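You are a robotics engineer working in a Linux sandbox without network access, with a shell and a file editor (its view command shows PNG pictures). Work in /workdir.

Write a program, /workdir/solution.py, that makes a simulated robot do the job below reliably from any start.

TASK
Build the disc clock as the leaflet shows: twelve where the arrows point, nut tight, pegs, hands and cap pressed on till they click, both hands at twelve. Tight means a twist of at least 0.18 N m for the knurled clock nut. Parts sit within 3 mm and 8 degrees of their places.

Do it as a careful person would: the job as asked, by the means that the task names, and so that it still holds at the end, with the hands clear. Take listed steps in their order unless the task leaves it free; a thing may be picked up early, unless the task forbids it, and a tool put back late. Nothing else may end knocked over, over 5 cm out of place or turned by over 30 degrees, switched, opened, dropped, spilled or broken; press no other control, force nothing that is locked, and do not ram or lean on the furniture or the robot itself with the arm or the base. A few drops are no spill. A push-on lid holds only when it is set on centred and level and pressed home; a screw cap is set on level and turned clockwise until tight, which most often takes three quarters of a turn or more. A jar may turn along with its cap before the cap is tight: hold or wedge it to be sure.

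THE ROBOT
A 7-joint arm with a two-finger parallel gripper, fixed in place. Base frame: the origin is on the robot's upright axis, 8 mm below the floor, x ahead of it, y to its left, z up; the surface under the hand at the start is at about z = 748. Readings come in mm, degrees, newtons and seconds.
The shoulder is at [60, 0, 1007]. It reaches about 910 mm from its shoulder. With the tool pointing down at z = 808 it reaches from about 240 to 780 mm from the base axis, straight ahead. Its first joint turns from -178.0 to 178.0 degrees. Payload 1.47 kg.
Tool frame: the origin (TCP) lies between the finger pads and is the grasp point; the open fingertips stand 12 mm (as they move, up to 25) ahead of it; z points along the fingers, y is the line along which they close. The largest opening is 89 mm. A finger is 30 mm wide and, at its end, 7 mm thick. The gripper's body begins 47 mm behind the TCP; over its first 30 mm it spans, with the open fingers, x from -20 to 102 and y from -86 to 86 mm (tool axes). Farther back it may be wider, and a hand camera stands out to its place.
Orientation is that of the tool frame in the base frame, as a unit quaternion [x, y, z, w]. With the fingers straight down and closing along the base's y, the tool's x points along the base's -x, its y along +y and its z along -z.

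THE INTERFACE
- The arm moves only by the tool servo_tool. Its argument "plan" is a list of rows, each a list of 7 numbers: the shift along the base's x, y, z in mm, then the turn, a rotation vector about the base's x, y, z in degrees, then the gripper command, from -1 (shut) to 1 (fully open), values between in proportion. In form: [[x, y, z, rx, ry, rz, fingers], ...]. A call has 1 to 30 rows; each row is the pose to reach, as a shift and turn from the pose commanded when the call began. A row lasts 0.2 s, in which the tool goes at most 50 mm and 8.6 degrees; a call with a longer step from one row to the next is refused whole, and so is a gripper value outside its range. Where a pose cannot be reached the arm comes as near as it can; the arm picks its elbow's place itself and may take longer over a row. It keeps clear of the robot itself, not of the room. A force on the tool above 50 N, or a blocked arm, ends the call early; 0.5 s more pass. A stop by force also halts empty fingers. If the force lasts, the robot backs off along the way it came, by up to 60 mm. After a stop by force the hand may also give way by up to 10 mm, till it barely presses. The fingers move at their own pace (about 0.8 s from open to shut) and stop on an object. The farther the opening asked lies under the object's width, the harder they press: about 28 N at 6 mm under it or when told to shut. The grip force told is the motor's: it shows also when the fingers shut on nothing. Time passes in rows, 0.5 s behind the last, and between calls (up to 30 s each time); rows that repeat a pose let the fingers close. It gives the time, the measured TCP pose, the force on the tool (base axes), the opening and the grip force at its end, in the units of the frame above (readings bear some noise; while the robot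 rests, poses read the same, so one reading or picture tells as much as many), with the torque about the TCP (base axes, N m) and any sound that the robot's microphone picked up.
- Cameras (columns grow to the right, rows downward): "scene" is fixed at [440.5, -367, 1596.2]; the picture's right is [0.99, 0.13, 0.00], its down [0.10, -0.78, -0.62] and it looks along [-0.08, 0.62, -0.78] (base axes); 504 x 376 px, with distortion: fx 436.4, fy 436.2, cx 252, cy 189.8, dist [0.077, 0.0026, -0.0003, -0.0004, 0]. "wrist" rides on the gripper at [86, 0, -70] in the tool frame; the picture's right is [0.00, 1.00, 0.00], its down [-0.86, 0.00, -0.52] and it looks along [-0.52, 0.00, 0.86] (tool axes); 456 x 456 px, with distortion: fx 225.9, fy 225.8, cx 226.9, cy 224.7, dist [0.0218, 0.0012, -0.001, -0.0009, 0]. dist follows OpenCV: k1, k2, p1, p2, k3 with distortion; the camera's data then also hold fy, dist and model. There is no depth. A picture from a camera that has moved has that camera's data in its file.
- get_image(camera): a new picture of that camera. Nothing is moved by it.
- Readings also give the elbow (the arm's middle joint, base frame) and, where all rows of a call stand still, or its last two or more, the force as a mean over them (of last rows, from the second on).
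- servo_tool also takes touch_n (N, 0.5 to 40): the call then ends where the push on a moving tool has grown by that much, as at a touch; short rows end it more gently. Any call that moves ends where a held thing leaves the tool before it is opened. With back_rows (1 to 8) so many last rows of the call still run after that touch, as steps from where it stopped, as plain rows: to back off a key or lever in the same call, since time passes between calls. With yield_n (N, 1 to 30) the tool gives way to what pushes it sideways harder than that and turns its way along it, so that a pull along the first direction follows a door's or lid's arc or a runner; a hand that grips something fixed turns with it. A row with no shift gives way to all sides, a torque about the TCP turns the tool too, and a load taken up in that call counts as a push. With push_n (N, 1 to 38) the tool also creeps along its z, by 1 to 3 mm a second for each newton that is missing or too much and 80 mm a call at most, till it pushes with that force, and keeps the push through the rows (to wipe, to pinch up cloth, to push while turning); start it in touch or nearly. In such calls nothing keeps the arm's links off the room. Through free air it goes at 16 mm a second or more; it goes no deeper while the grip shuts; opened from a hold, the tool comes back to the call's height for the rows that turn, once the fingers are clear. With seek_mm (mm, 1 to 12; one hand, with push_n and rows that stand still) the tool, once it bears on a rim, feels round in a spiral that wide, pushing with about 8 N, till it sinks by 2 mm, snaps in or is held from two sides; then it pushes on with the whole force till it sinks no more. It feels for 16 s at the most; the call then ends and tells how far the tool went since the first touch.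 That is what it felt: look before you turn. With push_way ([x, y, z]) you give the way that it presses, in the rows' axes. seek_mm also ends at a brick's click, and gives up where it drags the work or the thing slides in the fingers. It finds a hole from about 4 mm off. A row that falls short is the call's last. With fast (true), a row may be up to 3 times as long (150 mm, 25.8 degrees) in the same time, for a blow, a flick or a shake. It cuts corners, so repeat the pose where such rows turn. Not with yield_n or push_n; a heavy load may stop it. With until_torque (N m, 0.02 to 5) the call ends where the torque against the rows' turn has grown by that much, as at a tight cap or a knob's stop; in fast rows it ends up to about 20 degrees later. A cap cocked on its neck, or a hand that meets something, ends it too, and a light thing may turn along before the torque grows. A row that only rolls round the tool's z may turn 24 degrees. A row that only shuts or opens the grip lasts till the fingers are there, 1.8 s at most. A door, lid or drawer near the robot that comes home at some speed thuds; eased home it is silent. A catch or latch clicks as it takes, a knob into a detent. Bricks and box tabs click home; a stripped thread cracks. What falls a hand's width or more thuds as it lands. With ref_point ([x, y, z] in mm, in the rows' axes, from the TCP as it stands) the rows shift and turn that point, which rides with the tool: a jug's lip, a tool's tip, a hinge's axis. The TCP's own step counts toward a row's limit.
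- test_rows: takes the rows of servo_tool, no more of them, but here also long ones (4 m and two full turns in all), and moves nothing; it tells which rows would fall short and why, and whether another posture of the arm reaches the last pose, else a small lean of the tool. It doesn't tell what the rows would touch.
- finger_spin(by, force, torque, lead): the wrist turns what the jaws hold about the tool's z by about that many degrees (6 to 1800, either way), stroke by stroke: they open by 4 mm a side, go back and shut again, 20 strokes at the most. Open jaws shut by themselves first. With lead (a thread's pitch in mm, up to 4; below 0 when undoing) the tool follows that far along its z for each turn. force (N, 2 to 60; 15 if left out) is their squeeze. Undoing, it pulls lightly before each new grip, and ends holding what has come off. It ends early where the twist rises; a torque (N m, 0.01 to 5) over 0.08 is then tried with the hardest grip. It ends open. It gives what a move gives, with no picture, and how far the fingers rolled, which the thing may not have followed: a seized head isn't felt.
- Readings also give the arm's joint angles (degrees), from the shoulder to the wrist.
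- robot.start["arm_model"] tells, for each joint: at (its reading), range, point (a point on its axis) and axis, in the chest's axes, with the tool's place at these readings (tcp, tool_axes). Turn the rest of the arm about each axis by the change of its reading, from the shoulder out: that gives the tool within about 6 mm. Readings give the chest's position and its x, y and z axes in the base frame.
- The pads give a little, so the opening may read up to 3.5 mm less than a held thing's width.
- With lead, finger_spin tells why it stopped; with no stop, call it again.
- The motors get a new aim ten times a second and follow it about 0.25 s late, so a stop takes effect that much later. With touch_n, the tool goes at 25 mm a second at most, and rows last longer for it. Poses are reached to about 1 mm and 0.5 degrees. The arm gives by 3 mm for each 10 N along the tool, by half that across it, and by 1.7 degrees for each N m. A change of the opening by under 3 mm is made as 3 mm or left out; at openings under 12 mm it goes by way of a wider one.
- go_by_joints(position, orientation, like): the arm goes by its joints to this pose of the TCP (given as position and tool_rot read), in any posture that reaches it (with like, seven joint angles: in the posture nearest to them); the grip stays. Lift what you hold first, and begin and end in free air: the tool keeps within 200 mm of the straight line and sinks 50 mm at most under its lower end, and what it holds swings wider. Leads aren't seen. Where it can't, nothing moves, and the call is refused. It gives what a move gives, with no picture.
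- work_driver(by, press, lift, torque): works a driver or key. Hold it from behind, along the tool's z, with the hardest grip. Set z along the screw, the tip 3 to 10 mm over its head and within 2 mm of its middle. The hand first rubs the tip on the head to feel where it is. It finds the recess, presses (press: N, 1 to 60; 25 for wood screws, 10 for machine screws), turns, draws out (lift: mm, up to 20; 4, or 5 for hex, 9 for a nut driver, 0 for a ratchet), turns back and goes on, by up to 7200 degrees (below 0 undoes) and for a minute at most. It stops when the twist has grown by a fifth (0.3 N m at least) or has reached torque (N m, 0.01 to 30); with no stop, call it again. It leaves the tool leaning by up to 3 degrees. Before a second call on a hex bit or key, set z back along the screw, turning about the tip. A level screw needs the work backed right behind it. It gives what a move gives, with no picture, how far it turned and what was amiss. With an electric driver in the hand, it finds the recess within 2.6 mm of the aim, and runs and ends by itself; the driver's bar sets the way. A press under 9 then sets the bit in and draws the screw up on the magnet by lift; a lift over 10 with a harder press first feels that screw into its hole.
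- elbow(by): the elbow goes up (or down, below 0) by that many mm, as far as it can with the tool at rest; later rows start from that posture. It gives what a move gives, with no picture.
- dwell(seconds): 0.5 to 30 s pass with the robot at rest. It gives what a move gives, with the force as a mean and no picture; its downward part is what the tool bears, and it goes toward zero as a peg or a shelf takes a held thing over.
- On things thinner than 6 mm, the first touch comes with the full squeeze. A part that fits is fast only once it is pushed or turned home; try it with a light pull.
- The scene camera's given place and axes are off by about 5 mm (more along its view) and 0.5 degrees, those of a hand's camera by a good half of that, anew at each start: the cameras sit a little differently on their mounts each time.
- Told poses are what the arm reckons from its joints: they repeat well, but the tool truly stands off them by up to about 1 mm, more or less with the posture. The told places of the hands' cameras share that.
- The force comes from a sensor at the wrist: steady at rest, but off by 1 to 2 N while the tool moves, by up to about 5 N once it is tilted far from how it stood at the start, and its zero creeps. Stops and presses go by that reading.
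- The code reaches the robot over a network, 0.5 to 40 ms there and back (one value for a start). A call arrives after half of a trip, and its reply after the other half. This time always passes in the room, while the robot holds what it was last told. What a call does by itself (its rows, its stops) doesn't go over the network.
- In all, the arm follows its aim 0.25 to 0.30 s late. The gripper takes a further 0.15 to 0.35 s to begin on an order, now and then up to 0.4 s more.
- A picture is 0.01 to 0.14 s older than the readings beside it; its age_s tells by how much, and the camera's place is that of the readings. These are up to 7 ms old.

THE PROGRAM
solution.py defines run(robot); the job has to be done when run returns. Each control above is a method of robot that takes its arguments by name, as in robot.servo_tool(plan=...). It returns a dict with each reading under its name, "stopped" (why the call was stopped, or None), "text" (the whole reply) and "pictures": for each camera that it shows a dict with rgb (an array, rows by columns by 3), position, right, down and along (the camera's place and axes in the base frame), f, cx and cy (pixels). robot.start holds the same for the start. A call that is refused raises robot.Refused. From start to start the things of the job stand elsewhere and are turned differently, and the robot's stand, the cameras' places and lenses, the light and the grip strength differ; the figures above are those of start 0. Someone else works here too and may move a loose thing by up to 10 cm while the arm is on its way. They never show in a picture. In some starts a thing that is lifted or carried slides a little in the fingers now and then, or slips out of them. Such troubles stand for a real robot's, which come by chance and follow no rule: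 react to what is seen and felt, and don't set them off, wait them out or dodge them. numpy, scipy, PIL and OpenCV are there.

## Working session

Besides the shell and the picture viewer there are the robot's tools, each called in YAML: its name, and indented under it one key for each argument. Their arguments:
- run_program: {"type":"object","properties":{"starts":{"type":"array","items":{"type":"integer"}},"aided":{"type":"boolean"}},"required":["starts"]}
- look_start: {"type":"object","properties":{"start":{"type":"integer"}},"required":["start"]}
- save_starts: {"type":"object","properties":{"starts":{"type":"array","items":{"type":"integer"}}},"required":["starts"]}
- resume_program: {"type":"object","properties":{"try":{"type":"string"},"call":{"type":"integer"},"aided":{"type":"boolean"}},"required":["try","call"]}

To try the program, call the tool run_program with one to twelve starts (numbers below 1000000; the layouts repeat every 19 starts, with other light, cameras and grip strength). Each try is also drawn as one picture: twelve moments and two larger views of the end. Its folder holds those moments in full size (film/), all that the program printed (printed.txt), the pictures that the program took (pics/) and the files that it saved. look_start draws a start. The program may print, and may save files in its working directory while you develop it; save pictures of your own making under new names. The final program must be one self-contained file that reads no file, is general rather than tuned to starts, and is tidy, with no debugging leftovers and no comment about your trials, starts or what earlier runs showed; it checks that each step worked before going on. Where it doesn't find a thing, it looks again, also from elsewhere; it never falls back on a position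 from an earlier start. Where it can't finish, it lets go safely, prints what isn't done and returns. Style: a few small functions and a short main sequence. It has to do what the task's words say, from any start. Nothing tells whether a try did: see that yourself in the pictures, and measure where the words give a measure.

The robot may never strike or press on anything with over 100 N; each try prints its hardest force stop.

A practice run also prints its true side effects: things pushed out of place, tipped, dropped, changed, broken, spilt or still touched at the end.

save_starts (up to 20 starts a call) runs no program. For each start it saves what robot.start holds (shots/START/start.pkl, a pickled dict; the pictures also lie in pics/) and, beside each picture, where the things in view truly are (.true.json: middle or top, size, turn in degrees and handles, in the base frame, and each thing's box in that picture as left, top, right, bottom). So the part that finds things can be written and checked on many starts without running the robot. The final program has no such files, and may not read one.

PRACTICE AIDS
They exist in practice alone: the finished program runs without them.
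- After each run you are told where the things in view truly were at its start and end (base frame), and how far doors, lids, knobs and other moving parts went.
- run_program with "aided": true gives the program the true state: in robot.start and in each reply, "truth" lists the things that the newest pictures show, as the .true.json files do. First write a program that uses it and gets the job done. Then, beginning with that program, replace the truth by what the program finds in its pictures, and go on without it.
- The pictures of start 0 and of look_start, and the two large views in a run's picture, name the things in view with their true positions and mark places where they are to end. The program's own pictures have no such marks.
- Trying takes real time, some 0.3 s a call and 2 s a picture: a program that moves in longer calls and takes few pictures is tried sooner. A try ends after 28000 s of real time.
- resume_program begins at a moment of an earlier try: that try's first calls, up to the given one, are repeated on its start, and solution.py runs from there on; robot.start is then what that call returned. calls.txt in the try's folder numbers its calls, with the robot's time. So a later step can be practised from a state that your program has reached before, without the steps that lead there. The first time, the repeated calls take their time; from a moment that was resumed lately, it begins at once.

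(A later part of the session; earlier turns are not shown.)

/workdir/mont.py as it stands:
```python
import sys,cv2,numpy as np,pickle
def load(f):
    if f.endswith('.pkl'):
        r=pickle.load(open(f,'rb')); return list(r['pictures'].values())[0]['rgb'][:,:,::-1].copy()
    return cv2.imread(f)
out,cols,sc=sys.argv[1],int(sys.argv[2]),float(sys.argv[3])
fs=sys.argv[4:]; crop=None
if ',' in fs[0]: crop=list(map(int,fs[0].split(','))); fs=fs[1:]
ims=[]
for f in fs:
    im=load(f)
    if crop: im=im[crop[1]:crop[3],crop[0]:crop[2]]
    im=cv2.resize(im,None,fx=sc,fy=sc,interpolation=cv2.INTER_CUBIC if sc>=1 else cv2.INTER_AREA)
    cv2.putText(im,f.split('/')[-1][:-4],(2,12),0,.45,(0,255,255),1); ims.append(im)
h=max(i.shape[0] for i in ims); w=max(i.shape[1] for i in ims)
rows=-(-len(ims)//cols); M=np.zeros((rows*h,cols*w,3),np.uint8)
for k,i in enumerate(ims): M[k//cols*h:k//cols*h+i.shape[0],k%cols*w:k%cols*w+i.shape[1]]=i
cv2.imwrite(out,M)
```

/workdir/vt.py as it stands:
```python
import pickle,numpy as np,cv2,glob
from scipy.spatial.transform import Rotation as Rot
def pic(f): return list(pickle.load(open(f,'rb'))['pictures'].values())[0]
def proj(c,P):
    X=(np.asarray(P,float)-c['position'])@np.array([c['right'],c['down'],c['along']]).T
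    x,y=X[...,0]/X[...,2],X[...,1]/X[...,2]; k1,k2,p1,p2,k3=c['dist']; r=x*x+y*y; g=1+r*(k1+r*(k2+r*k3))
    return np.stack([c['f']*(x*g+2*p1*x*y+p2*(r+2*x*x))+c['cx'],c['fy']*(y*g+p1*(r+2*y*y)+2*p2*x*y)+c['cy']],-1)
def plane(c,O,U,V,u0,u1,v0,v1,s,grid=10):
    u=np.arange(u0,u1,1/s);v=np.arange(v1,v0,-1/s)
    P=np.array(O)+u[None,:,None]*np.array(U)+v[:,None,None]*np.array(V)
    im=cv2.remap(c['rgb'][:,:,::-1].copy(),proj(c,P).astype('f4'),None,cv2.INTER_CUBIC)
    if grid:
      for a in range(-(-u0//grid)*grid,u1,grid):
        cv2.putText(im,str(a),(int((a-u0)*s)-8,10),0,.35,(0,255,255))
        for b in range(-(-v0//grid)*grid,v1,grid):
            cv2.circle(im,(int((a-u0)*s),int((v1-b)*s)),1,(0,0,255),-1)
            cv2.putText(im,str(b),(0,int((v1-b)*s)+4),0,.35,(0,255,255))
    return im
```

run_program:
  starts: [10,11,12,13,14,15,16,17,18,19]
  aided: true

```text
start 10: the program ran to its end; ended at 75 s after 54 calls; force stops 0; side effects: none; picture: runs/007_start10/film.png
truly, at the start (base frame, mm): clock face middle [438.0, 202.0, 778.0], turned -85.0 degrees; brown centre disc middle [588.0, -228.0, 763.0], turned -90.0 degrees; small brown peg middle [330.0, -89.0, 753.0], turned 150.0 degrees; small brown peg middle [294.0, -143.0, 753.0], turned -152.0 degrees; small brown peg middle [290.0, -281.0, 753.0], turned 10.0 degrees; small brown peg middle [330.0, -458.0, 753.0], turned -44.0 degrees; small brown peg middle [398.0, -228.0, 761.0], turned -85.0 degrees; small brown peg middle [402.0, -278.0, 761.0], turned -85.0 degrees; small brown peg middle [406.0, -328.0, 761.0], turned -85.0 degrees; small brown peg middle [569.0, -430.0, 753.0], turned -23.0 degrees; large red peg middle [447.0, -224.0, 761.0],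 turned -85.0 degrees; large red peg middle [490.0, -264.0, 755.0], turned -40.0 degrees; large red peg middle [456.0, -323.0, 761.0], turned -85.0 degrees; large red peg middle [494.0, -366.0, 755.0], turned -109.0 degrees; knurled clock nut middle [527.0, -227.0, 764.0], turned -85.0 degrees; short blue hour hand middle [584.0, -328.0, 755.0], turned -87.0 degrees
truly, at the end (base frame, mm): clock face middle [438.0, 202.0, 778.0], turned -85.0 degrees; brown centre disc middle [588.0, -228.0, 763.0], turned -90.0 degrees; small brown peg middle [330.0, -89.0, 753.0], turned 150.0 degrees; small brown peg middle [294.0, -143.0, 753.0], turned -152.0 degrees; small brown peg middle [330.0, -458.0, 753.0], turned -44.0 degrees; small brown peg middle [398.0, -228.0, 761.0], turned -85.0 degrees; small brown peg middle [402.0, -278.0, 761.0], turned -85.0 degrees; small brown peg middle [406.0, -328.0, 761.0], turned -85.0 degrees; small brown peg middle [569.0, -430.0, 753.0], turned -23.0 degrees; large red peg middle [447.0, -224.0, 761.0], turned -85.0 degrees; large red peg middle [490.0, -264.0, 755.0], turned -40.0 degrees; large red peg middle [456.0, -323.0, 761.0], turned -85.0 degrees; large red peg middle [494.0, -366.0, 755.0], turned -109.0 degrees; knurled clock nut middle [527.0, -227.0, 764.0], turned -85.0 degrees; short blue hour hand middle [584.0, -328.0, 755.0], turned -87.0 degrees; long green minute hand middle [574.0, -361.0, 763.0], turned -85.0 degrees

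start 11: the program ran to its end; ended at 73 s after 54 calls; force stops 0; side effects: none; picture: runs/007_start11/film.png
truly, at the start (base frame, mm): clock face middle [422.0, 160.0, 772.0], turned -88.0 degrees; brown centre disc middle [559.0, -274.0, 757.0], turned -85.0 degrees; small brown peg middle [279.0, -276.0, 747.0], turned 178.0 degrees; small brown peg middle [281.0, -329.0, 747.0], turned -139.0 degrees; small brown peg middle [281.0, -377.0, 747.0], turned 174.0 degrees; small brown peg middle [317.0, -419.0, 754.0], turned -88.0 degrees; small brown peg middle [456.0, -206.0, 747.0], turned 47.0 degrees; small brown peg middle [363.0, -317.0, 754.0], turned -88.0 degrees; small brown peg middle [365.0, -367.0, 754.0], turned -88.0 degrees; small brown peg middle [367.0, -417.0, 754.0], turned -88.0 degrees; large red peg middle [314.0, -125.0, 749.0], turned -34.0 degrees; large red peg middle [328.0, -217.0, 749.0], turned 71.0 degrees; large red peg middle [415.0, -366.0, 754.0], turned -88.0 degrees; large red peg middle [417.0, -416.0, 754.0], turned -88.0 degrees; knurled clock nut middle [495.0, -283.0, 756.0], turned -89.0 degrees; short blue hour hand middle [543.0, -375.0, 749.0], turned -85.0 degrees
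truly, at the end (base frame, mm): clock face middle [422.0, 160.0, 772.0], turned -88.0 degrees; brown centre disc middle [559.0, -274.0, 757.0], turned -85.0 degrees; small brown peg middle [279.0, -276.0, 747.0], turned 178.0 degrees; small brown peg middle [281.0, -329.0, 747.0], turned -139.0 degrees; small brown peg middle [281.0, -377.0, 747.0], turned 174.0 degrees; small brown peg middle [317.0, -419.0, 754.0], turned -88.0 degrees; small brown peg middle [456.0, -206.0, 747.0], turned 47.0 degrees; small brown peg middle [363.0, -317.0, 754.0], turned -88.0 degrees; small brown peg middle [365.0, -367.0, 754.0], turned -88.0 degrees; small brown peg middle [367.0, -417.0, 754.0], turned -88.0 degrees; large red peg middle [314.0, -125.0, 749.0], turned -34.0 degrees; large red peg middle [328.0, -217.0, 749.0], turned 71.0 degrees; large red peg middle [415.0, -366.0, 754.0], turned -88.0 degrees; large red peg middle [417.0, -416.0, 754.0], turned -88.0 degrees; knurled clock nut middle [495.0, -283.0, 756.0], turned -89.0 degrees; short blue hour hand middle [543.0, -375.0, 749.0], turned -85.0 degrees

start 12: the program ran to its end; ended at 82 s after 54 calls; force stops 0; side effects: none; picture: runs/007_start12/film.png
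truly, at the start (base frame, mm): clock face middle [431.0, 203.0, 780.0], turned -97.0 degrees; brown centre disc middle [501.0, -239.0, 764.0], turned -92.0 degrees; small brown peg middle [237.0, -81.0, 754.0], turned 121.0 degrees; small brown peg middle [252.0, -254.0, 762.0], turned -97.0 degrees; small brown peg middle [246.0, -304.0, 762.0], turned -97.0 degrees; small brown peg middle [207.0, -405.0, 754.0], turned 113.0 degrees; small brown peg middle [255.0, -131.0, 754.0], turned -71.0 degrees; small brown peg middle [301.0, -260.0, 762.0], turned -97.0 degrees; small brown peg middle [296.0, -310.0, 762.0], turned -97.0 degrees; small brown peg middle [357.0, -487.0, 754.0], turned 63.0 degrees; large red peg middle [435.0, -166.0, 757.0], turned -165.0 degrees; large red peg middle [351.0, -266.0, 762.0], turned -97.0 degrees; large red peg middle [345.0, -315.0, 762.0], turned -97.0 degrees; large red peg middle [446.0, -468.0, 757.0], turned 27.0 degrees; knurled clock nut middle [436.0, -237.0, 765.0], turned -97.0 degrees; short blue hour hand middle [448.0, -328.0, 765.0], turned -97.0 degrees
truly, at the end (base frame, mm): clock face middle [431.0, 203.0, 780.0], turned -97.0 degrees; brown centre disc middle [501.0, -239.0, 764.0], turned -92.0 degrees; small brown peg middle [237.0, -81.0, 754.0], turned 121.0 degrees; small brown peg middle [252.0, -254.0, 762.0], turned -97.0 degrees; small brown peg middle [246.0, -304.0, 762.0], turned -97.0 degrees; small brown peg middle [207.0, -405.0, 754.0], turned 113.0 degrees; small brown peg middle [255.0, -131.0, 754.0], turned -71.0 degrees; small brown peg middle [301.0, -260.0, 762.0], turned -97.0 degrees; small brown peg middle [296.0, -310.0, 762.0], turned -97.0 degrees; small brown peg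 middle [357.0, -487.0, 754.0], turned 63.0 degrees; large red peg middle [435.0, -166.0, 757.0], turned -165.0 degrees; large red peg middle [351.0, -266.0, 762.0], turned -97.0 degrees; large red peg middle [345.0, -315.0, 762.0], turned -97.0 degrees; large red peg middle [446.0, -468.0, 757.0], turned 27.0 degrees; knurled clock nut middle [436.0, -237.0, 765.0], turned -97.0 degrees; short blue hour hand middle [448.0, -328.0, 765.0], turned -97.0 degrees

start 13: the program ran to its end; ended at 75 s after 54 calls; force stops 0; side effects: none; picture: runs/007_start13/film.png
truly, at the start (base frame, mm): clock face middle [342.0, 505.0, 769.0], turned -52.0 degrees; brown centre disc middle [704.0, 237.0, 754.0], turned -52.0 degrees; small brown peg middle [481.0, 75.0, 744.0], turned 105.0 degrees; small brown peg middle [529.0, 6.0, 744.0], turned -165.0 degrees; small brown peg middle [570.0, 16.0, 752.0], turned -52.0 degrees; small brown peg middle [661.0, -130.0, 744.0], turned 174.0 degrees; small brown peg middle [547.0, 126.0, 752.0], turned -52.0 degrees; small brown peg middle [578.0, 86.0, 752.0], turned -52.0 degrees; small brown peg middle [610.0, 47.0, 752.0], turned -52.0 degrees; small brown peg middle [741.0, 17.0, 744.0], turned -149.0 degrees; large red peg middle [491.0, 166.0, 746.0], turned 122.0 degrees; large red peg middle [618.0, 118.0, 752.0], turned -52.0 degrees; large red peg middle [649.0, 78.0, 752.0], turned -52.0 degrees; large red peg middle [702.0, 81.0, 746.0], turned 142.0 degrees; knurled clock nut middle [655.0, 198.0, 755.0], turned -52.0 degrees; short blue hour hand middle [755.0, 145.0, 746.0], turned -49.0 degrees
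truly, at the end (base frame, mm): clock face middle [342.0, 505.0, 769.0], turned -52.0 degrees; brown centre disc middle [704.0, 237.0, 754.0], turned -52.0 degrees; small brown peg middle [481.0, 75.0, 744.0], turned 105.0 degrees; small brown peg middle [529.0, 6.0, 744.0], turned -165.0 degrees; small brown peg middle [570.0, 16.0, 752.0], turned -52.0 degrees; small brown peg middle [661.0, -130.0, 744.0], turned 174.0 degrees; small brown peg middle [547.0, 126.0, 752.0], turned -52.0 degrees; small brown peg middle [578.0, 86.0, 752.0], turned -52.0 degrees; small brown peg middle [610.0, 47.0, 752.0], turned -52.0 degrees; small brown peg middle [741.0, 17.0, 744.0], turned -149.0 degrees; large red peg middle [491.0, 166.0, 746.0], turned 122.0 degrees; large red peg middle [618.0, 118.0, 752.0], turned -52.0 degrees; large red peg middle [649.0, 78.0, 752.0], turned -52.0 degrees; large red peg middle [702.0, 81.0, 746.0], turned 142.0 degrees; knurled clock nut middle [655.0, 198.0, 755.0], turned -52.0 degrees; short blue hour hand middle [755.0, 145.0, 746.0], turned -49.0 degrees

start 14: the program ran to its end; ended at 80 s after 54 calls; force stops 0; side effects: none; picture: runs/007_start14/film.png
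truly, at the start (base frame, mm): clock face middle [244.0, 445.0, 765.0], turned -50.0 degrees; brown centre disc middle [610.0, 187.0, 749.0], turned -44.0 degrees; small brown peg middle [389.0, 114.0, 739.0], turned 120.0 degrees; small brown peg middle [439.0, -47.0, 739.0], turned -175.0 degrees; small brown peg middle [484.0, -38.0, 747.0], turned -50.0 degrees; small brown peg middle [659.0, -115.0, 739.0], turned -114.0 degrees; small brown peg middle [455.0, 110.0, 742.0], turned 63.0 degrees; small brown peg middle [490.0, 32.0, 747.0], turned -50.0 degrees; small brown peg middle [522.0, -6.0, 747.0], turned -50.0 degrees; small brown peg middle [556.0, -90.0, 739.0], turned 102.0 degrees; large red peg middle [551.0, 240.0, 742.0], turned 127.0 degrees; large red peg middle [528.0, 64.0, 747.0], turned -50.0 degrees; large red peg middle [560.0, 26.0, 747.0], turned -50.0 degrees; large red peg middle [660.0, -30.0, 742.0], turned 32.0 degrees; knurled clock nut middle [564.0, 145.0, 750.0], turned -50.0 degrees; short blue hour hand middle [648.0, 82.0, 745.0], turned -56.0 degrees
truly, at the end (base frame, mm): clock face middle [244.0, 445.0, 765.0], turned -50.0 degrees; brown centre disc middle [610.0, 187.0, 749.0], turned -44.0 degrees; small brown peg middle [389.0, 114.0, 739.0], turned 120.0 degrees; small brown peg middle [439.0, -47.0, 739.0], turned -175.0 degrees; small brown peg middle [484.0, -38.0, 747.0], turned -50.0 degrees; small brown peg middle [659.0, -115.0, 739.0], turned -114.0 degrees; small brown peg middle [455.0, 110.0, 742.0], turned 63.0 degrees; small brown peg middle [490.0, 32.0, 747.0], turned -50.0 degrees; small brown peg middle [522.0, -6.0, 747.0], turned -50.0 degrees; small brown peg middle [556.0, -90.0, 739.0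], turned 102.0 degrees; large red peg middle [551.0, 240.0, 742.0], turned 127.0 degrees; large red peg middle [528.0, 64.0, 747.0], turned -50.0 degrees; large red peg middle [560.0, 26.0, 747.0], turned -50.0 degrees; large red peg middle [660.0, -30.0, 742.0], turned 32.0 degrees; knurled clock nut middle [564.0, 145.0, 750.0], turned -50.0 degrees; short blue hour hand middle [648.0, 82.0, 745.0], turned -56.0 degrees

start 15: the program ran to its end; ended at 80 s after 54 calls; force stops 0; side effects: none; picture: runs/007_start15/film.png
truly, at the start (base frame, mm): clock face middle [456.0, 174.0, 782.0], turned -87.0 degrees; brown centre disc middle [585.0, -259.0, 766.0], turned -90.0 degrees; small brown peg middle [331.0, -226.0, 756.0], turned 91.0 degrees; small brown peg middle [354.0, -306.0, 764.0], turned -87.0 degrees; small brown peg middle [319.0, -388.0, 756.0], turned 132.0 degrees; small brown peg middle [519.0, -460.0, 756.0], turned 27.0 degrees; small brown peg middle [401.0, -254.0, 764.0], turned -87.0 degrees; small brown peg middle [403.0, -304.0, 764.0], turned -87.0 degrees; small brown peg middle [406.0, -354.0, 764.0], turned -87.0 degrees; small brown peg middle [408.0, -404.0, 764.0], turned -87.0 degrees; large red peg middle [451.0, -252.0, 764.0], turned -87.0 degrees; large red peg middle [490.0, -280.0, 758.0], turned 158.0 degrees; large red peg middle [456.0, -352.0, 764.0], turned -87.0 degrees; large red peg middle [343.0, -491.0, 758.0], turned -77.0 degrees; knurled clock nut middle [530.0, -258.0, 767.0], turned -87.0 degrees; short blue hour hand middle [578.0, -356.0, 762.0], turned -96.0 degrees
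truly, at the end (base frame, mm): clock face middle [456.0, 174.0, 782.0], turned -87.0 degrees; brown centre disc middle [585.0, -259.0, 766.0], turned -90.0 degrees; small brown peg middle [331.0, -226.0, 756.0], turned 91.0 degrees; small brown peg middle [354.0, -306.0, 764.0], turned -87.0 degrees; small brown peg middle [319.0, -388.0, 756.0], turned 132.0 degrees; small brown peg middle [519.0, -460.0, 756.0], turned 27.0 degrees; small brown peg middle [401.0, -254.0, 764.0], turned -87.0 degrees; small brown peg middle [403.0, -304.0, 764.0], turned -87.0 degrees; small brown peg middle [406.0, -354.0, 764.0], turned -87.0 degrees; small brown peg middle [408.0, -404.0, 764.0], turned -87.0 degrees; large red peg middle [451.0, -252.0, 764.0], turned -87.0 degrees; large red peg middle [490.0, -280.0, 758.0], turned 158.0 degrees; large red peg middle [456.0, -352.0, 764.0], turned -87.0 degrees; large red peg middle [343.0, -491.0, 758.0], turned -77.0 degrees; knurled clock nut middle [530.0, -258.0, 767.0], turned -87.0 degrees; short blue hour hand middle [578.0, -356.0, 762.0], turned -96.0 degrees

start 16: the program ran to its end; ended at 82 s after 54 calls; force stops 0; side effects: none; picture: runs/007_start16/film.png
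truly, at the start (base frame, mm): clock face middle [343.0, 450.0, 766.0], turned -46.0 degrees; brown centre disc middle [728.0, 217.0, 751.0], turned -46.0 degrees; small brown peg middle [525.0, 87.0, 741.0], turned -108.0 degrees; small brown peg middle [581.0, 21.0, 749.0], turned -46.0 degrees; small brown peg middle [616.0, -16.0, 749.0], turned -46.0 degrees; small brown peg middle [696.0, -147.0, 741.0], turned -150.0 degrees; small brown peg middle [583.0, 91.0, 749.0], turned -46.0 degrees; small brown peg middle [617.0, 55.0, 749.0], turned -46.0 degrees; small brown peg middle [652.0, 19.0, 749.0], turned -46.0 degrees; small brown peg middle [686.0, -17.0, 749.0], turned -46.0 degrees; large red peg middle [582.0, 173.0, 743.0], turned -125.0 degrees; large red peg middle [692.0, 116.0, 743.0], turned 169.0 degrees; large red peg middle [721.0, 83.0, 743.0], turned 171.0 degrees; large red peg middle [756.0, -32.0, 743.0], turned 146.0 degrees; knurled clock nut middle [685.0, 177.0, 752.0], turned -59.0 degrees; short blue hour hand middle [764.0, 125.0, 751.0], turned -46.0 degrees
truly, at the end (base frame, mm): clock face middle [343.0, 450.0, 766.0], turned -46.0 degrees; brown centre disc middle [728.0, 217.0, 751.0], turned -46.0 degrees; small brown peg middle [581.0, 21.0, 749.0], turned -46.0 degrees; small brown peg middle [616.0, -16.0, 749.0], turned -46.0 degrees; small brown peg middle [696.0, -147.0, 741.0], turned -150.0 degrees; small brown peg middle [583.0, 91.0, 749.0], turned -46.0 degrees; small brown peg middle [617.0, 55.0, 749.0], turned -46.0 degrees; small brown peg middle [652.0, 19.0, 749.0], turned -46.0 degrees; small brown peg middle [686.0, -17.0, 749.0], turned -46.0 degrees; large red peg middle [582.0, 173.0, 743.0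], turned -125.0 degrees; large red peg middle [692.0, 116.0, 743.0], turned 169.0 degrees; large red peg middle [721.0, 83.0, 743.0], turned 171.0 degrees; large red peg middle [756.0, -32.0, 743.0], turned 146.0 degrees; knurled clock nut middle [685.0, 177.0, 752.0], turned -59.0 degrees; short blue hour hand middle [764.0, 125.0, 751.0], turned -46.0 degrees; long green minute hand middle [803.0, 99.0, 751.0], turned -46.0 degrees

start 17: the program ran to its end; ended at 84 s after 54 calls; force stops 0; side effects: none; picture: runs/007_start17/film.png
truly, at the start (base frame, mm): clock face middle [458.0, 173.0, 776.0], turned -91.0 degrees; brown centre disc middle [561.0, -266.0, 760.0], turned -94.0 degrees; small brown peg middle [266.0, -241.0, 750.0], turned -157.0 degrees; small brown peg middle [285.0, -376.0, 750.0], turned 68.0 degrees; small brown peg middle [324.0, -350.0, 758.0], turned -91.0 degrees; small brown peg middle [292.0, -461.0, 750.0], turned 122.0 degrees; small brown peg middle [376.0, -251.0, 758.0], turned -91.0 degrees; small brown peg middle [375.0, -301.0, 758.0], turned -91.0 degrees; small brown peg middle [374.0, -351.0, 758.0], turned -91.0 degrees; small brown peg middle [327.0, -497.0, 750.0], turned -174.0 degrees; large red peg middle [426.0, -251.0, 758.0], turned -91.0 degrees; large red peg middle [425.0, -301.0, 758.0], turned -91.0 degrees; large red peg middle [458.0, -364.0, 753.0], turned 74.0 degrees; large red peg middle [371.0, -455.0, 753.0], turned -12.0 degrees; knurled clock nut middle [505.0, -263.0, 761.0], turned -91.0 degrees; short blue hour hand middle [534.0, -365.0, 756.0], turned -92.0 degrees
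truly, at the end (base frame, mm): clock face middle [458.0, 173.0, 776.0], turned -91.0 degrees; brown centre disc middle [561.0, -266.0, 760.0], turned -94.0 degrees; small brown peg middle [266.0, -241.0, 750.0], turned -157.0 degrees; small brown peg middle [285.0, -376.0, 750.0], turned 68.0 degrees; small brown peg middle [324.0, -350.0, 758.0], turned -91.0 degrees; small brown peg middle [292.0, -461.0, 750.0], turned 122.0 degrees; small brown peg middle [376.0, -251.0, 758.0], turned -91.0 degrees; small brown peg middle [375.0, -301.0, 758.0], turned -91.0 degrees; small brown peg middle [374.0, -351.0, 758.0], turned -91.0 degrees; small brown peg middle [327.0, -497.0, 750.0], turned -174.0 degrees; large red peg middle [426.0, -251.0, 758.0], turned -91.0 degrees; large red peg middle [425.0, -301.0, 758.0], turned -91.0 degrees; large red peg middle [458.0, -364.0, 753.0], turned 74.0 degrees; large red peg middle [371.0, -455.0, 753.0], turned -12.0 degrees; knurled clock nut middle [505.0, -263.0, 761.0], turned -91.0 degrees; short blue hour hand middle [534.0, -365.0, 756.0], turned -92.0 degrees

start 18: the program ran to its end; ended at 82 s after 54 calls; force stops 0; side effects: none; picture: runs/007_start18/film.png
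truly, at the start (base frame, mm): clock face middle [138.0, 526.0, 766.0], turned -42.0 degrees; brown centre disc middle [539.0, 322.0, 750.0], turned -44.0 degrees; small brown peg middle [302.0, 221.0, 740.0], turned -87.0 degrees; small brown peg middle [380.0, 83.0, 740.0], turned 65.0 degrees; small brown peg middle [416.0, 35.0, 740.0], turned 111.0 degrees; small brown peg middle [464.0, 0.0, 740.0], turned -101.0 degrees; small brown peg middle [345.0, 204.0, 740.0], turned -2.0 degrees; small brown peg middle [444.0, 155.0, 748.0], turned -42.0 degrees; small brown peg middle [482.0, 122.0, 748.0], turned -42.0 degrees; small brown peg middle [519.0, 89.0, 748.0], turned -42.0 degrees; large red peg middle [429.0, 273.0, 743.0], turned -149.0 degrees; large red peg middle [522.0, 203.0, 742.0], turned -60.0 degrees; large red peg middle [558.0, 164.0, 742.0], turned -48.0 degrees; large red peg middle [594.0, 145.0, 743.0], turned 139.0 degrees; knurled clock nut middle [500.0, 278.0, 751.0], turned -42.0 degrees; short blue hour hand middle [592.0, 230.0, 746.0], turned -49.0 degrees
truly, at the end (base frame, mm): clock face middle [138.0, 526.0, 766.0], turned -42.0 degrees; brown centre disc middle [539.0, 322.0, 750.0], turned -44.0 degrees; small brown peg middle [302.0, 221.0, 740.0], turned -87.0 degrees; small brown peg middle [380.0, 83.0, 740.0], turned 65.0 degrees; small brown peg middle [416.0, 35.0, 740.0], turned 111.0 degrees; small brown peg middle [464.0, 0.0, 740.0], turned -101.0 degrees; small brown peg middle [345.0, 204.0, 740.0], turned -2.0 degrees; small brown peg middle [444.0, 155.0, 748.0], turned -42.0 degrees; small brown peg middle [482.0, 122.0, 748.0], turned -42.0 degrees; small brown peg middle [519.0, 89.0, 748.0],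 turned -42.0 degrees; large red peg middle [429.0, 273.0, 743.0], turned -149.0 degrees; large red peg middle [522.0, 203.0, 742.0], turned -60.0 degrees; large red peg middle [558.0, 164.0, 742.0], turned -48.0 degrees; large red peg middle [594.0, 145.0, 743.0], turned 139.0 degrees; knurled clock nut middle [500.0, 278.0, 751.0], turned -42.0 degrees; short blue hour hand middle [592.0, 230.0, 746.0], turned -49.0 degrees

start 19: the program ran to its end; ended at 81 s after 54 calls; force stops 0; side effects: none; picture: runs/007_start19/film.png
truly, at the start (base frame, mm): clock face middle [201.0, 506.0, 771.0], turned -47.0 degrees; brown centre disc middle [584.0, 269.0, 756.0], turned -47.0 degrees; small brown peg middle [289.0, 213.0, 746.0], turned -179.0 degrees; small brown peg middle [408.0, 55.0, 746.0], turned -122.0 degrees; small brown peg middle [469.0, 38.0, 754.0], turned -47.0 degrees; small brown peg middle [662.0, -16.0, 746.0], turned -26.0 degrees; small brown peg middle [378.0, 131.0, 746.0], turned 135.0 degrees; small brown peg middle [471.0, 109.0, 754.0], turned -47.0 degrees; small brown peg middle [506.0, 72.0, 754.0], turned -47.0 degrees; small brown peg middle [659.0, 44.0, 746.0], turned 107.0 degrees; large red peg middle [474.0, 179.0, 754.0], turned -47.0 degrees; large red peg middle [549.0, 160.0, 749.0], turned -48.0 degrees; large red peg middle [542.0, 107.0, 754.0], turned -47.0 degrees; large red peg middle [603.0, 45.0, 748.0], turned -176.0 degrees; knurled clock nut middle [538.0, 226.0, 757.0], turned -47.0 degrees; short blue hour hand middle [619.0, 177.0, 756.0], turned -47.0 degrees
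truly, at the end (base frame, mm): clock face middle [201.0, 506.0, 771.0], turned -47.0 degrees; brown centre disc middle [584.0, 269.0, 756.0], turned -47.0 degrees; small brown peg middle [289.0, 213.0, 746.0], turned -179.0 degrees; small brown peg middle [408.0, 55.0, 746.0], turned -122.0 degrees; small brown peg middle [469.0, 38.0, 754.0], turned -47.0 degrees; small brown peg middle [662.0, -16.0, 746.0], turned -26.0 degrees; small brown peg middle [378.0, 131.0, 746.0], turned 135.0 degrees; small brown peg middle [471.0, 109.0, 754.0], turned -47.0 degrees; small brown peg middle [506.0, 72.0, 754.0], turned -47.0 degrees; small brown peg middle [659.0, 44.0, 746.0], turned 107.0 degrees; large red peg middle [474.0, 179.0, 754.0], turned -47.0 degrees; large red peg middle [549.0, 160.0, 749.0], turned -48.0 degrees; large red peg middle [542.0, 107.0, 754.0], turned -47.0 degrees; large red peg middle [603.0, 45.0, 748.0], turned -176.0 degrees; knurled clock nut middle [538.0, 226.0, 757.0], turned -47.0 degrees; short blue hour hand middle [619.0, 177.0, 756.0], turned -47.0 degrees
```

```bash
cd /workdir; mkdir -p data; for i in 1 2 3 4 5 6 7 8 9; do ln -sfn ../runs/006_start$i data/$i; done; for i in 10 11 12 13 14 15 16 17 18 19; do ln -sfn ../runs/007_start$i data/$i; done
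python3 mont.py v/a.png 4 0.95 30,20,440,300 $(for i in $(seq 1 19); do ls data/$i/*close.pkl; done)
```

```text
(no output)
```

View /workdir/v/a.png

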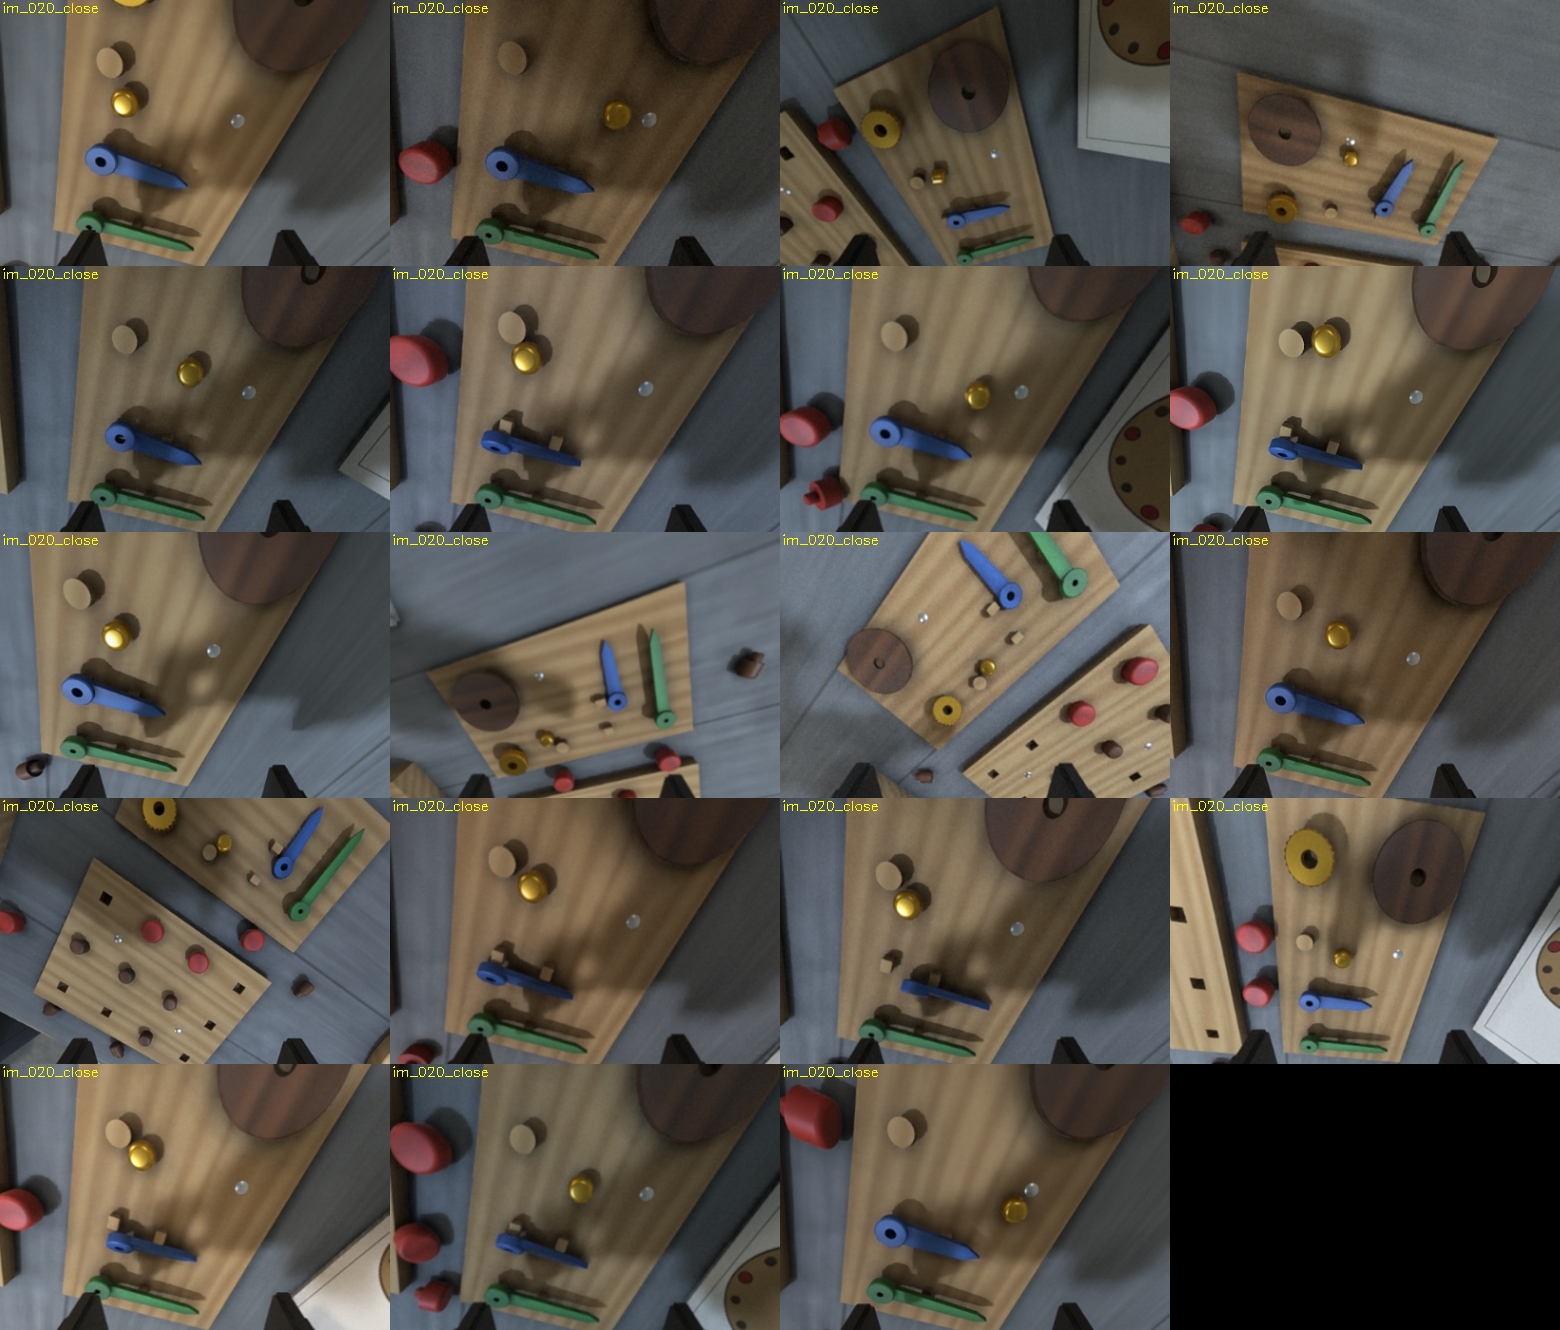

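```bash
cd /workdir; cat > cal0.py <<'E'
import pickle,numpy as np,cv2,glob,sys
from scipy.spatial.transform import Rotation as Rot
from scipy.optimize import least_squares
from vt import proj
def corr(c,x):
    c=dict(c); M=np.array([c['right'],c['down'],c['along']]).T
    c['position']=c['position']+M@x[:3]; M=M@Rot.from_rotvec(x[3:6],degrees=True).as_matrix(); c['right'],c['down'],c['along']=M.T
    if len(x)>6: c['f']*=1+x[6]/100; c['fy']*=1+x[6]/100; c['cx']+=x[7]; c['cy']+=x[8]
    return c
def holes(f): 
    a=np.radians(f[3]+30*np.arange(12)); return np.c_[f[4]*np.cos(a),f[4]*np.sin(a),0*a]+f[:3]
def spot(c,p,h):
    g=np.arange(-h,h+.01,.25); X,Y=np.meshgrid(g,g); P=np.stack([X,Y,0*X],-1)+p
    im=cv2.remap(c['rgb'][:,:,0].astype('f4'),proj(c,P).astype('f4'),None,cv2.INTER_LINEAR)
    r=np.hypot(X,Y); bg=np.median(im[(r>h-1)&(r<h)]); w=np.clip((.8-im/bg)/.25,0,1)*(r<h)
    return p+[(w*X).sum()/w.sum(),(w*Y).sum()/w.sum(),0],np.sqrt(w.sum()/16/np.pi)*2
if __name__=='__main__':
  out={}
  for s in range(1,20):
    rs=[pickle.load(open(f,'rb')) for f in sorted(glob.glob(f'data/{s}/*face.pkl'))]; cs=[r['pictures']['wrist'] for r in rs]
    t=[t for t in rs[0]['truth'] if t['name']=='clock face'][0]
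    for n in [9,6]:
        x=np.r_[t['centre'][:2],t['foot_top_z'][1],t['yaw'],82,np.zeros(n)]
        for h in [11,7]:
            S=[[spot(corr(c,x[5:]),p,h) for p in holes(x)] for c in cs]
            uv=[proj(corr(c,x[5:]),[q[0] for q in ss]) for c,ss in zip(cs,S)]
            r=least_squares(lambda x:np.concatenate([(proj(corr(c,x[5:]),holes(x))-u).ravel() for c,u in zip(cs,uv)]),x,loss='soft_l1',f_scale=.5); x=r.x
        if s<9 or n==6: print(s,np.round(x[:4]-np.r_[t['centre'][:2],t['foot_top_z'][1],t['yaw']],1),np.round(x[4:],2),'rms',np.round(np.sqrt((r.fun**2).mean()),2),'d',np.round(np.median([q[1] for ss in S for q in ss]),2))
    out[s]=x
  pickle.dump(out,open('cal0.pkl','wb'))
E
python3 -c "
import numpy as np; np.set_printoptions(suppress=True,linewidth=200); exec(open('cal0.py').read())"
```

```text
1 [-0.1 -0.9  0.7 -0.6] [82.99 -0.2   1.93 -1.29 -0.06  0.11  0.04  0.08 -0.35 -0.15] rms 0.15 d 9.33
1 [-0.1 -0.9  0.8 -0.6] [83.2  -0.11  2.07 -1.72 -0.08  0.16  0.07] rms 0.15 d 9.35
2 [-0.6  0.   0.1  0.1] [83.63 -0.23  0.87  6.3   0.24 -0.1   0.16  0.02 -0.17 -0.18] rms 0.13 d 9.53
2 [-0.6  0.   0.1  0.1] [83.77 -0.19  0.99  5.94  0.21 -0.08  0.17] rms 0.14 d 9.54
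3 [ 0.3  0.2  0.1 -1.2] [83.96  4.12 -0.17 -1.55 -0.1  -0.32  0.72 -0.08  0.06 -0.31] rms 0.13 d 9.41
3 [ 0.3  0.2  0.1 -1.2] [84.    4.11 -0.08 -1.91 -0.16 -0.33  0.71] rms 0.13 d 9.42
4 [-0.2  0.6 -0.4 -1.5] [85.03  0.95  1.37 -7.46  0.02 -0.49  0.93  0.07  0.22 -0.45] rms 0.17 d 9.39
4 [-0.2  0.6 -0.4 -1.5] [85.37  0.9   1.63 -8.35 -0.07 -0.52  0.91] rms 0.17 d 9.43
5 [-0.6  0.3 -0.3  0.5] [83.18  1.16 -1.41 -3.16 -0.24  0.02  0.2   0.33 -0.63 -0.22] rms 0.12 d 9.44
5 [-0.6  0.3 -0.2  0.4] [83.85  1.32 -1.01 -4.36 -0.28  0.11  0.26] rms 0.13 d 9.52
6 [-0.6  0.6  0.6  0.5] [83.44 -0.65 -1.74  3.12 -0.16  0.09 -0.45  0.29 -0.64 -0.4 ] rms 0.2 d 9.47
6 [-0.6  0.6  0.7  0.5] [84.09 -0.5  -1.32  1.88 -0.23  0.19 -0.41] rms 0.21 d 9.54
7 [ 1.2  0.4 -0.2  0.9] [81.94  0.53 -1.65  2.28 -0.1   0.42 -0.8   0.12 -1.03 -0.5 ] rms 0.3 d 9.05
7 [ 1.2  0.4 -0.2  0.8] [82.32  0.82 -1.38  1.37 -0.2   0.56 -0.69] rms 0.31 d 9.1
8 [-0.5  1.1  0.   0.8] [82.27  1.94 -4.61 -0.89 -0.05  0.47 -0.45  0.32 -0.83 -0.4 ] rms 0.18 d 9.65
8 [-0.5  1.1  0.1  0.7] [83.21  2.16 -4.07 -2.87 -0.12  0.59 -0.37] rms 0.19 d 9.79
9 [-1.3 -0.3 -0.  -0.9] [ 85.71   2.37   0.49 -12.24  -0.33   0.02   0.42] rms 0.13 d 9.73
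10 [-0.5 -0.2  0.2 -0.3] [84.17  0.22 -3.94 -4.75 -0.08  0.26 -0.14] rms 0.2 d 9.09
11 [ 0.5  0.4 -0.8 -0.6] [82.56  1.92  0.63  2.58 -0.16 -0.01  0.28] rms 0.23 d 9.13
12 [0.8 0.3 0.5 0.4] [82.47  3.67 -0.91 -1.58 -0.26  0.22  0.03] rms 0.14 d 9.42
13 [-1.   1.3  0.3 -0.4] [84.22  1.23 -1.42  4.02 -0.06 -0.3   0.78] rms 0.17 d 9.66
14 [-0.8  0.   0.2 -0.2] [85.46  0.61  0.19 -4.97 -0.03  0.05 -0.22] rms 0.16 d 9.38
15 [-0.2  0.2  0.1 -0.8] [85.54  1.13 -1.48 -6.46  0.01 -0.12  0.74] rms 0.14 d 9.62
16 [ 0.1  0.3 -0.2 -0. ] [85.7  -0.57  2.03 -7.48 -0.21  0.32 -0.32] rms 0.14 d 9.59
17 [ 0.1  0.4  0.7 -0.3] [84.15  1.04  2.68 -6.91 -0.02  0.13  0.19] rms 0.14 d 9.33
18 [ 0.7  0.2  0.3 -2. ] [85.05  1.53 -1.16 -5.   -0.18 -0.79  1.89] rms 0.59 d 9.24
19 [-0.1  0.4 -0.2  0.3] [83.07 -0.46 -2.19  3.21 -0.01  0.68  0.02] rms 0.16 d 9.39
```

```bash
cd /workdir; cat > cal1.py <<'E'
from cal0 import *
np.set_printoptions(suppress=True,linewidth=200)
out={}
for s in range(1,20):
    rs=[pickle.load(open(f,'rb')) for f in sorted(glob.glob(f'data/{s}/*.pkl'))]; cs=[r['pictures']['wrist'] for r in rs]
    t=[t for t in rs[3]['truth'] if t['name']=='clock face'][0]
    x0=np.r_[t['centre'][:2],t['foot_top_z'][1],t['yaw'],84,np.zeros(6)]
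    def ok(c):
        u=proj(c,holes(x0)); d=x0[:3]-c['position']; return u.min()>12 and u[:,0].max()<444 and u[:,1].max()<268 and -d[2]/np.linalg.norm(d)>.6
    cs=[c for c in cs if ok(c)]
    for wr in [0,100]:
        x=x0.copy()
        for h in [12,8,7.5]:
            S=[[spot(corr(c,x[5:]),p,h) for p in holes(x)] for c in cs]
            uv=[proj(corr(c,x[5:]),[q[0] for q in ss]) for c,ss in zip(cs,S)]
            r=least_squares(lambda x:np.nan_to_num(np.concatenate([(proj(corr(c,x[5:]),holes(x))-u).ravel() for c,u in zip(cs,uv)]+[[wr*(x[4]-84)]])),x,loss='soft_l1',f_scale=.5); x=r.x
        if wr==0: R=x[4]
    print(s,len(cs),round(R,2),np.round(x[:4]-x0[:4],1),np.round(x[5:],2),'rms',np.round(np.sqrt((r.fun[:-1].reshape(len(cs),-1)**2).mean(1)),2))
    out[s]=x
pickle.dump(out,open('cal0.pkl','wb'))
E
python3 cal1.py
```

```text
1 8 83.06 [-0.1 -0.9  0.7 -0.5] [-0.75  2.34 -3.55 -0.1   0.32  0.08] rms [0.42 0.31 0.1  0.11 0.08 0.21 0.21 0.11]
2 8 83.04 [-0.6  0.   0.1  0.4] [-0.41  0.89  5.43  0.16  0.06 -0.16] rms [0.35 0.35 0.1  0.1  0.12 0.21 0.16 0.17]
3 8 82.9 [ 0.3  0.2  0.1 -0.7] [ 3.38 -0.92 -1.98 -0.36 -0.06  0.33] rms [0.25 0.14 0.09 0.15 0.18 0.11 0.1  0.28]
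4 8 83.05 [-0.2  0.7 -0.3 -0.4] [-0.37  1.1  -4.92 -0.04  0.03 -0.13] rms [0.35 0.3  0.14 0.11 0.24 0.07 0.27 0.17]
5 7 82.93 [-0.6  0.3  0.   0.4] [ 0.74 -0.88 -4.94 -0.29  0.24  0.37] rms [0.31 0.12 0.13 0.14 0.13 0.12 0.19]
6 7 82.89 [-0.6  0.5  0.4  0.5] [-1.12 -1.25  2.3  -0.17  0.33 -0.35] rms [0.32 0.27 0.14 0.2  0.22 0.16 0.16]
7 7 83.23 [ 1.2  0.3 -0.3 -0.1] [ 1.96 -0.47 -2.71 -0.16  0.09  0.07] rms [0.24 0.14 0.14 0.13 0.14 0.1  0.2 ]
8 7 83.02 [-0.5  1.1 -0.3  0.7] [ 1.89 -3.52 -4.59 -0.02  0.65 -0.28] rms [0.28 0.13 0.17 0.09 0.14 0.16 0.22]
9 7 82.89 [-1.3 -0.3  0.  -0.7] [ 1.99 -0.54 -7.85 -0.38  0.15  0.21] rms [0.31 0.1  0.1  0.2  0.14 0.09 0.12]
10 8 83.01 [-0.4 -0.2  0.4 -0.3] [ 0.44 -3.82 -4.33 -0.04  0.21 -0.18] rms [0.37 0.34 0.36 0.14 0.13 0.19 0.09 0.25]
11 7 83.19 [ 0.5  0.4 -1.2 -0.1] [ 1.46  1.03 -0.82 -0.2   0.2  -0.1 ] rms [0.17 0.18 0.26 0.11 0.3  0.26 0.3 ]
12 8 83.13 [0.8 0.3 0.7 0.3] [ 3.51 -0.31 -5.59 -0.32  0.26  0.12] rms [0.36 0.26 0.08 0.09 0.16 0.1  0.17 0.25]
13 7 82.86 [-1.   1.3  0.2  0.1] [ 0.79 -2.04  4.55 -0.18 -0.08  0.35] rms [0.3  0.14 0.1  0.08 0.21 0.19 0.09]
14 7 83.0 [-0.7  0.1  0.8 -0.2] [-0.2   0.08 -1.73  0.05  0.25 -0.17] rms [0.24 0.13 0.15 0.14 0.14 0.13 0.16]
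15 9 83.14 [-0.2  0.2  0.1 -0.3] [ 1.13 -1.99 -2.49  0.07 -0.03  0.25] rms [0.29 0.32 0.09 0.22 0.09 0.15 0.17 0.14 0.2 ]
16 8 83.19 [ 0.1  0.4 -0.2 -0. ] [-0.7   0.87 -3.2  -0.28  0.36 -0.33] rms [0.21 0.13 0.08 0.12 0.14 0.16 0.09 0.22]
17 8 82.93 [0.1 0.4 0.7 0.1] [ 1.16  2.56 -6.42 -0.02  0.17 -0.16] rms [0.39 0.36 0.15 0.16 0.19 0.16 0.17 0.16]
18 7 82.84 [ 0.5  0.3 -0.1  0.7] [-2.6  -2.11 -2.   -0.24  0.76 -0.39] rms [0.32 0.2  0.15 0.27 0.35 0.47 0.26]
19 7 82.93 [-0.1  0.4 -0.4  0.2] [-0.83 -1.88  1.09 -0.01  0.73  0.19] rms [0.3  0.2  0.23 0.08 0.18 0.09 0.1 ]
```

```bash
cd /workdir; sed -i 's/x\[4\]-84/x[4]-83/; s/for wr in \[0,100\]/R=0\n    for wr in [100]/' cal1.py; python3 cal1.py | cut -c1-90 | head -20; cat > kit.py <<'E'
from cal0 import *
from vt import plane,pic
np.set_printoptions(suppress=True,linewidth=200,precision=2)
CAL=pickle.load(open('cal0.pkl','rb'))
def cams(s,pat=''): return [corr(pic(f),CAL[s][5:]) for f in sorted(glob.glob(f'data/{s}/*{pat}.pkl'))]
def frame(s):
    x=CAL[s]; return x[:3]-[0,0,40],Rot.from_euler('z',x[3],degrees=True).as_matrix()
def top(s,c,z,x0,x1,y0,y1,sc,grid=10):
    O,M=frame(s); return plane(c,O+[0,0,z],M[:,0],M[:,1],x0,x1,y0,y1,sc,grid)
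E
python3 - <<'E'
from kit import *
s=1
def best(cs,box,zs):
    e=[]
    for z in zs:
        g=[cv2.Laplacian(cv2.GaussianBlur(np.log(top(s,c,z,*box,2,0)[:,:,2].astype('f4')+10),(0,0),2),-1) for c in cs]; e.append(np.corrcoef(g[0].ravel(),g[1].ravel())[0,1])
    return zs[np.argmax(e)],round(max(e),2)
for s in [1,8,9]:
    j=cams(s,'jig'); t=cams(s,'tray'); z=cams(s,'zone')
    print('arrow',best(j,(225,241,-22,22),np.arange(30,55,.25)),'screw',best(j,(180,200,50,70),np.arange(25,55,.25)),'tray screw',best([t[0],t[2]],(472,492,115,135),np.arange(0,20,.25)),'trayedge',best([t[0],t[2]],(585,605,100,130),np.arange(0,20,.25)))
s=1; j=cams(s,'jig'); t=cams(s,'tray'); z=cams(s,'zone')
a=top(s,j[0],44,160,340,-90,90,4); b=top(s,z[3],12,385,615,-165,15,4)
c=top(s,t[1],19,395,600,30,150,4); s=10; d=top(s,cams(s,'tray')[1],14,395,600,30,150,4)
cv2.imwrite('v/a.png',np.vstack([np.hstack([a,b]),np.hstack([c,d])]))
E
```

```text
1 8 0 [-0.1 -0.9  0.6 -0.5] [-0.61  1.89 -1.06 -0.08  0.29  0.07] rms [0.06 0.08 0.1  0.11
2 8 0 [-0.6  0.   0.   0.4] [-0.34  0.18  7.83  0.1   0.04 -0.17] rms [0.08 0.05 0.12 0.11
3 8 0 [ 0.3  0.2  0.1 -0.8] [ 3.69 -1.24  0.57 -0.32 -0.16  0.38] rms [0.07 0.15 0.08 0.15
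4 8 0 [-0.2  0.7 -0.3 -0.4] [-0.31  0.31 -2.42 -0.11  0.02 -0.13] rms [0.08 0.07 0.13 0.1 
5 7 0 [-0.6  0.3 -0.   0.3] [ 1.32 -1.32 -2.36 -0.28  0.08  0.43] rms [0.08 0.1  0.12 0.14
6 7 0 [-0.6  0.5  0.4  0.4] [-0.51 -1.92  4.76 -0.22  0.17 -0.32] rms [0.06 0.26 0.15 0.2 
7 7 0 [ 1.2  0.3 -0.4 -0.2] [ 2.57 -0.98 -0.15 -0.16 -0.09  0.12] rms [0.08 0.15 0.15 0.12
8 7 0 [-0.5  1.1 -0.3  0.5] [ 2.48 -4.05 -2.03 -0.04  0.47 -0.22] rms [0.05 0.12 0.19 0.07
9 7 0 [-1.3 -0.3  0.  -0.8] [ 2.49 -1.03 -5.25 -0.38  0.    0.29] rms [0.09 0.09 0.1  0.21
10 8 0 [-0.4 -0.2  0.3 -0.3] [ 0.2  -4.49 -1.81 -0.09  0.27 -0.17] rms [0.08 0.08 0.34 0.1
11 7 0 [ 0.5  0.4 -1.2 -0.2] [ 1.62  0.23  1.64 -0.27  0.14 -0.06] rms [0.08 0.2  0.25 0.1
12 8 0 [0.8 0.3 0.6 0.4] [ 3.21 -1.08 -3.1  -0.39  0.32  0.12] rms [0.07 0.11 0.09 0.1  0.
13 7 0 [-1.   1.3  0.2 -0. ] [ 1.08 -2.28  7.04 -0.12 -0.18  0.41] rms [0.08 0.14 0.1  0.0
14 7 0 [-0.7  0.1  0.8 -0.3] [ 0.16 -0.52  0.78  0.02  0.14 -0.08] rms [0.09 0.13 0.15 0.1
15 9 0 [-0.2  0.1  0.1 -0.3] [ 0.79 -2.7  -0.01  0.01  0.06  0.25] rms [0.07 0.08 0.08 0.2
16 8 0 [ 0.1  0.3 -0.2 -0.1] [-0.58  0.58 -0.62 -0.22  0.33 -0.31] rms [0.06 0.13 0.07 0.1
17 8 0 [0.1 0.4 0.7 0.1] [ 0.77  1.78 -3.89 -0.09  0.26 -0.15] rms [0.11 0.09 0.13 0.16 0.
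18 7 0 [ 0.5  0.3 -0.2  0.6] [-1.92 -2.76  0.5  -0.28  0.58 -0.35] rms [0.11 0.19 0.15 0.2
19 7 0 [-0.1  0.4 -0.4  0.1] [-0.28 -2.44  3.58 -0.03  0.57  0.24] rms [0.08 0.19 0.22 0.0
arrow (np.float64(38.75), np.float64(0.61)) screw (np.float64(26.75), np.float64(0.58)) tray screw (np.float64(3.5), np.float64(0.4)) trayedge (np.float64(5.25), np.float64(0.48))
arrow (np.float64(38.75), np.float64(0.67)) screw (np.float64(27.75), np.float64(0.39)) tray screw (np.float64(19.75), np.float64(0.53)) trayedge (np.float64(6.0), np.float64(0.41))
arrow (np.float64(38.25), np.float64(0.51)) screw (np.float64(27.0), np.float64(0.48)) tray screw (np.float64(2.5), np.float64(0.44)) trayedge (np.float64(4.75), np.float64(0.34))
```

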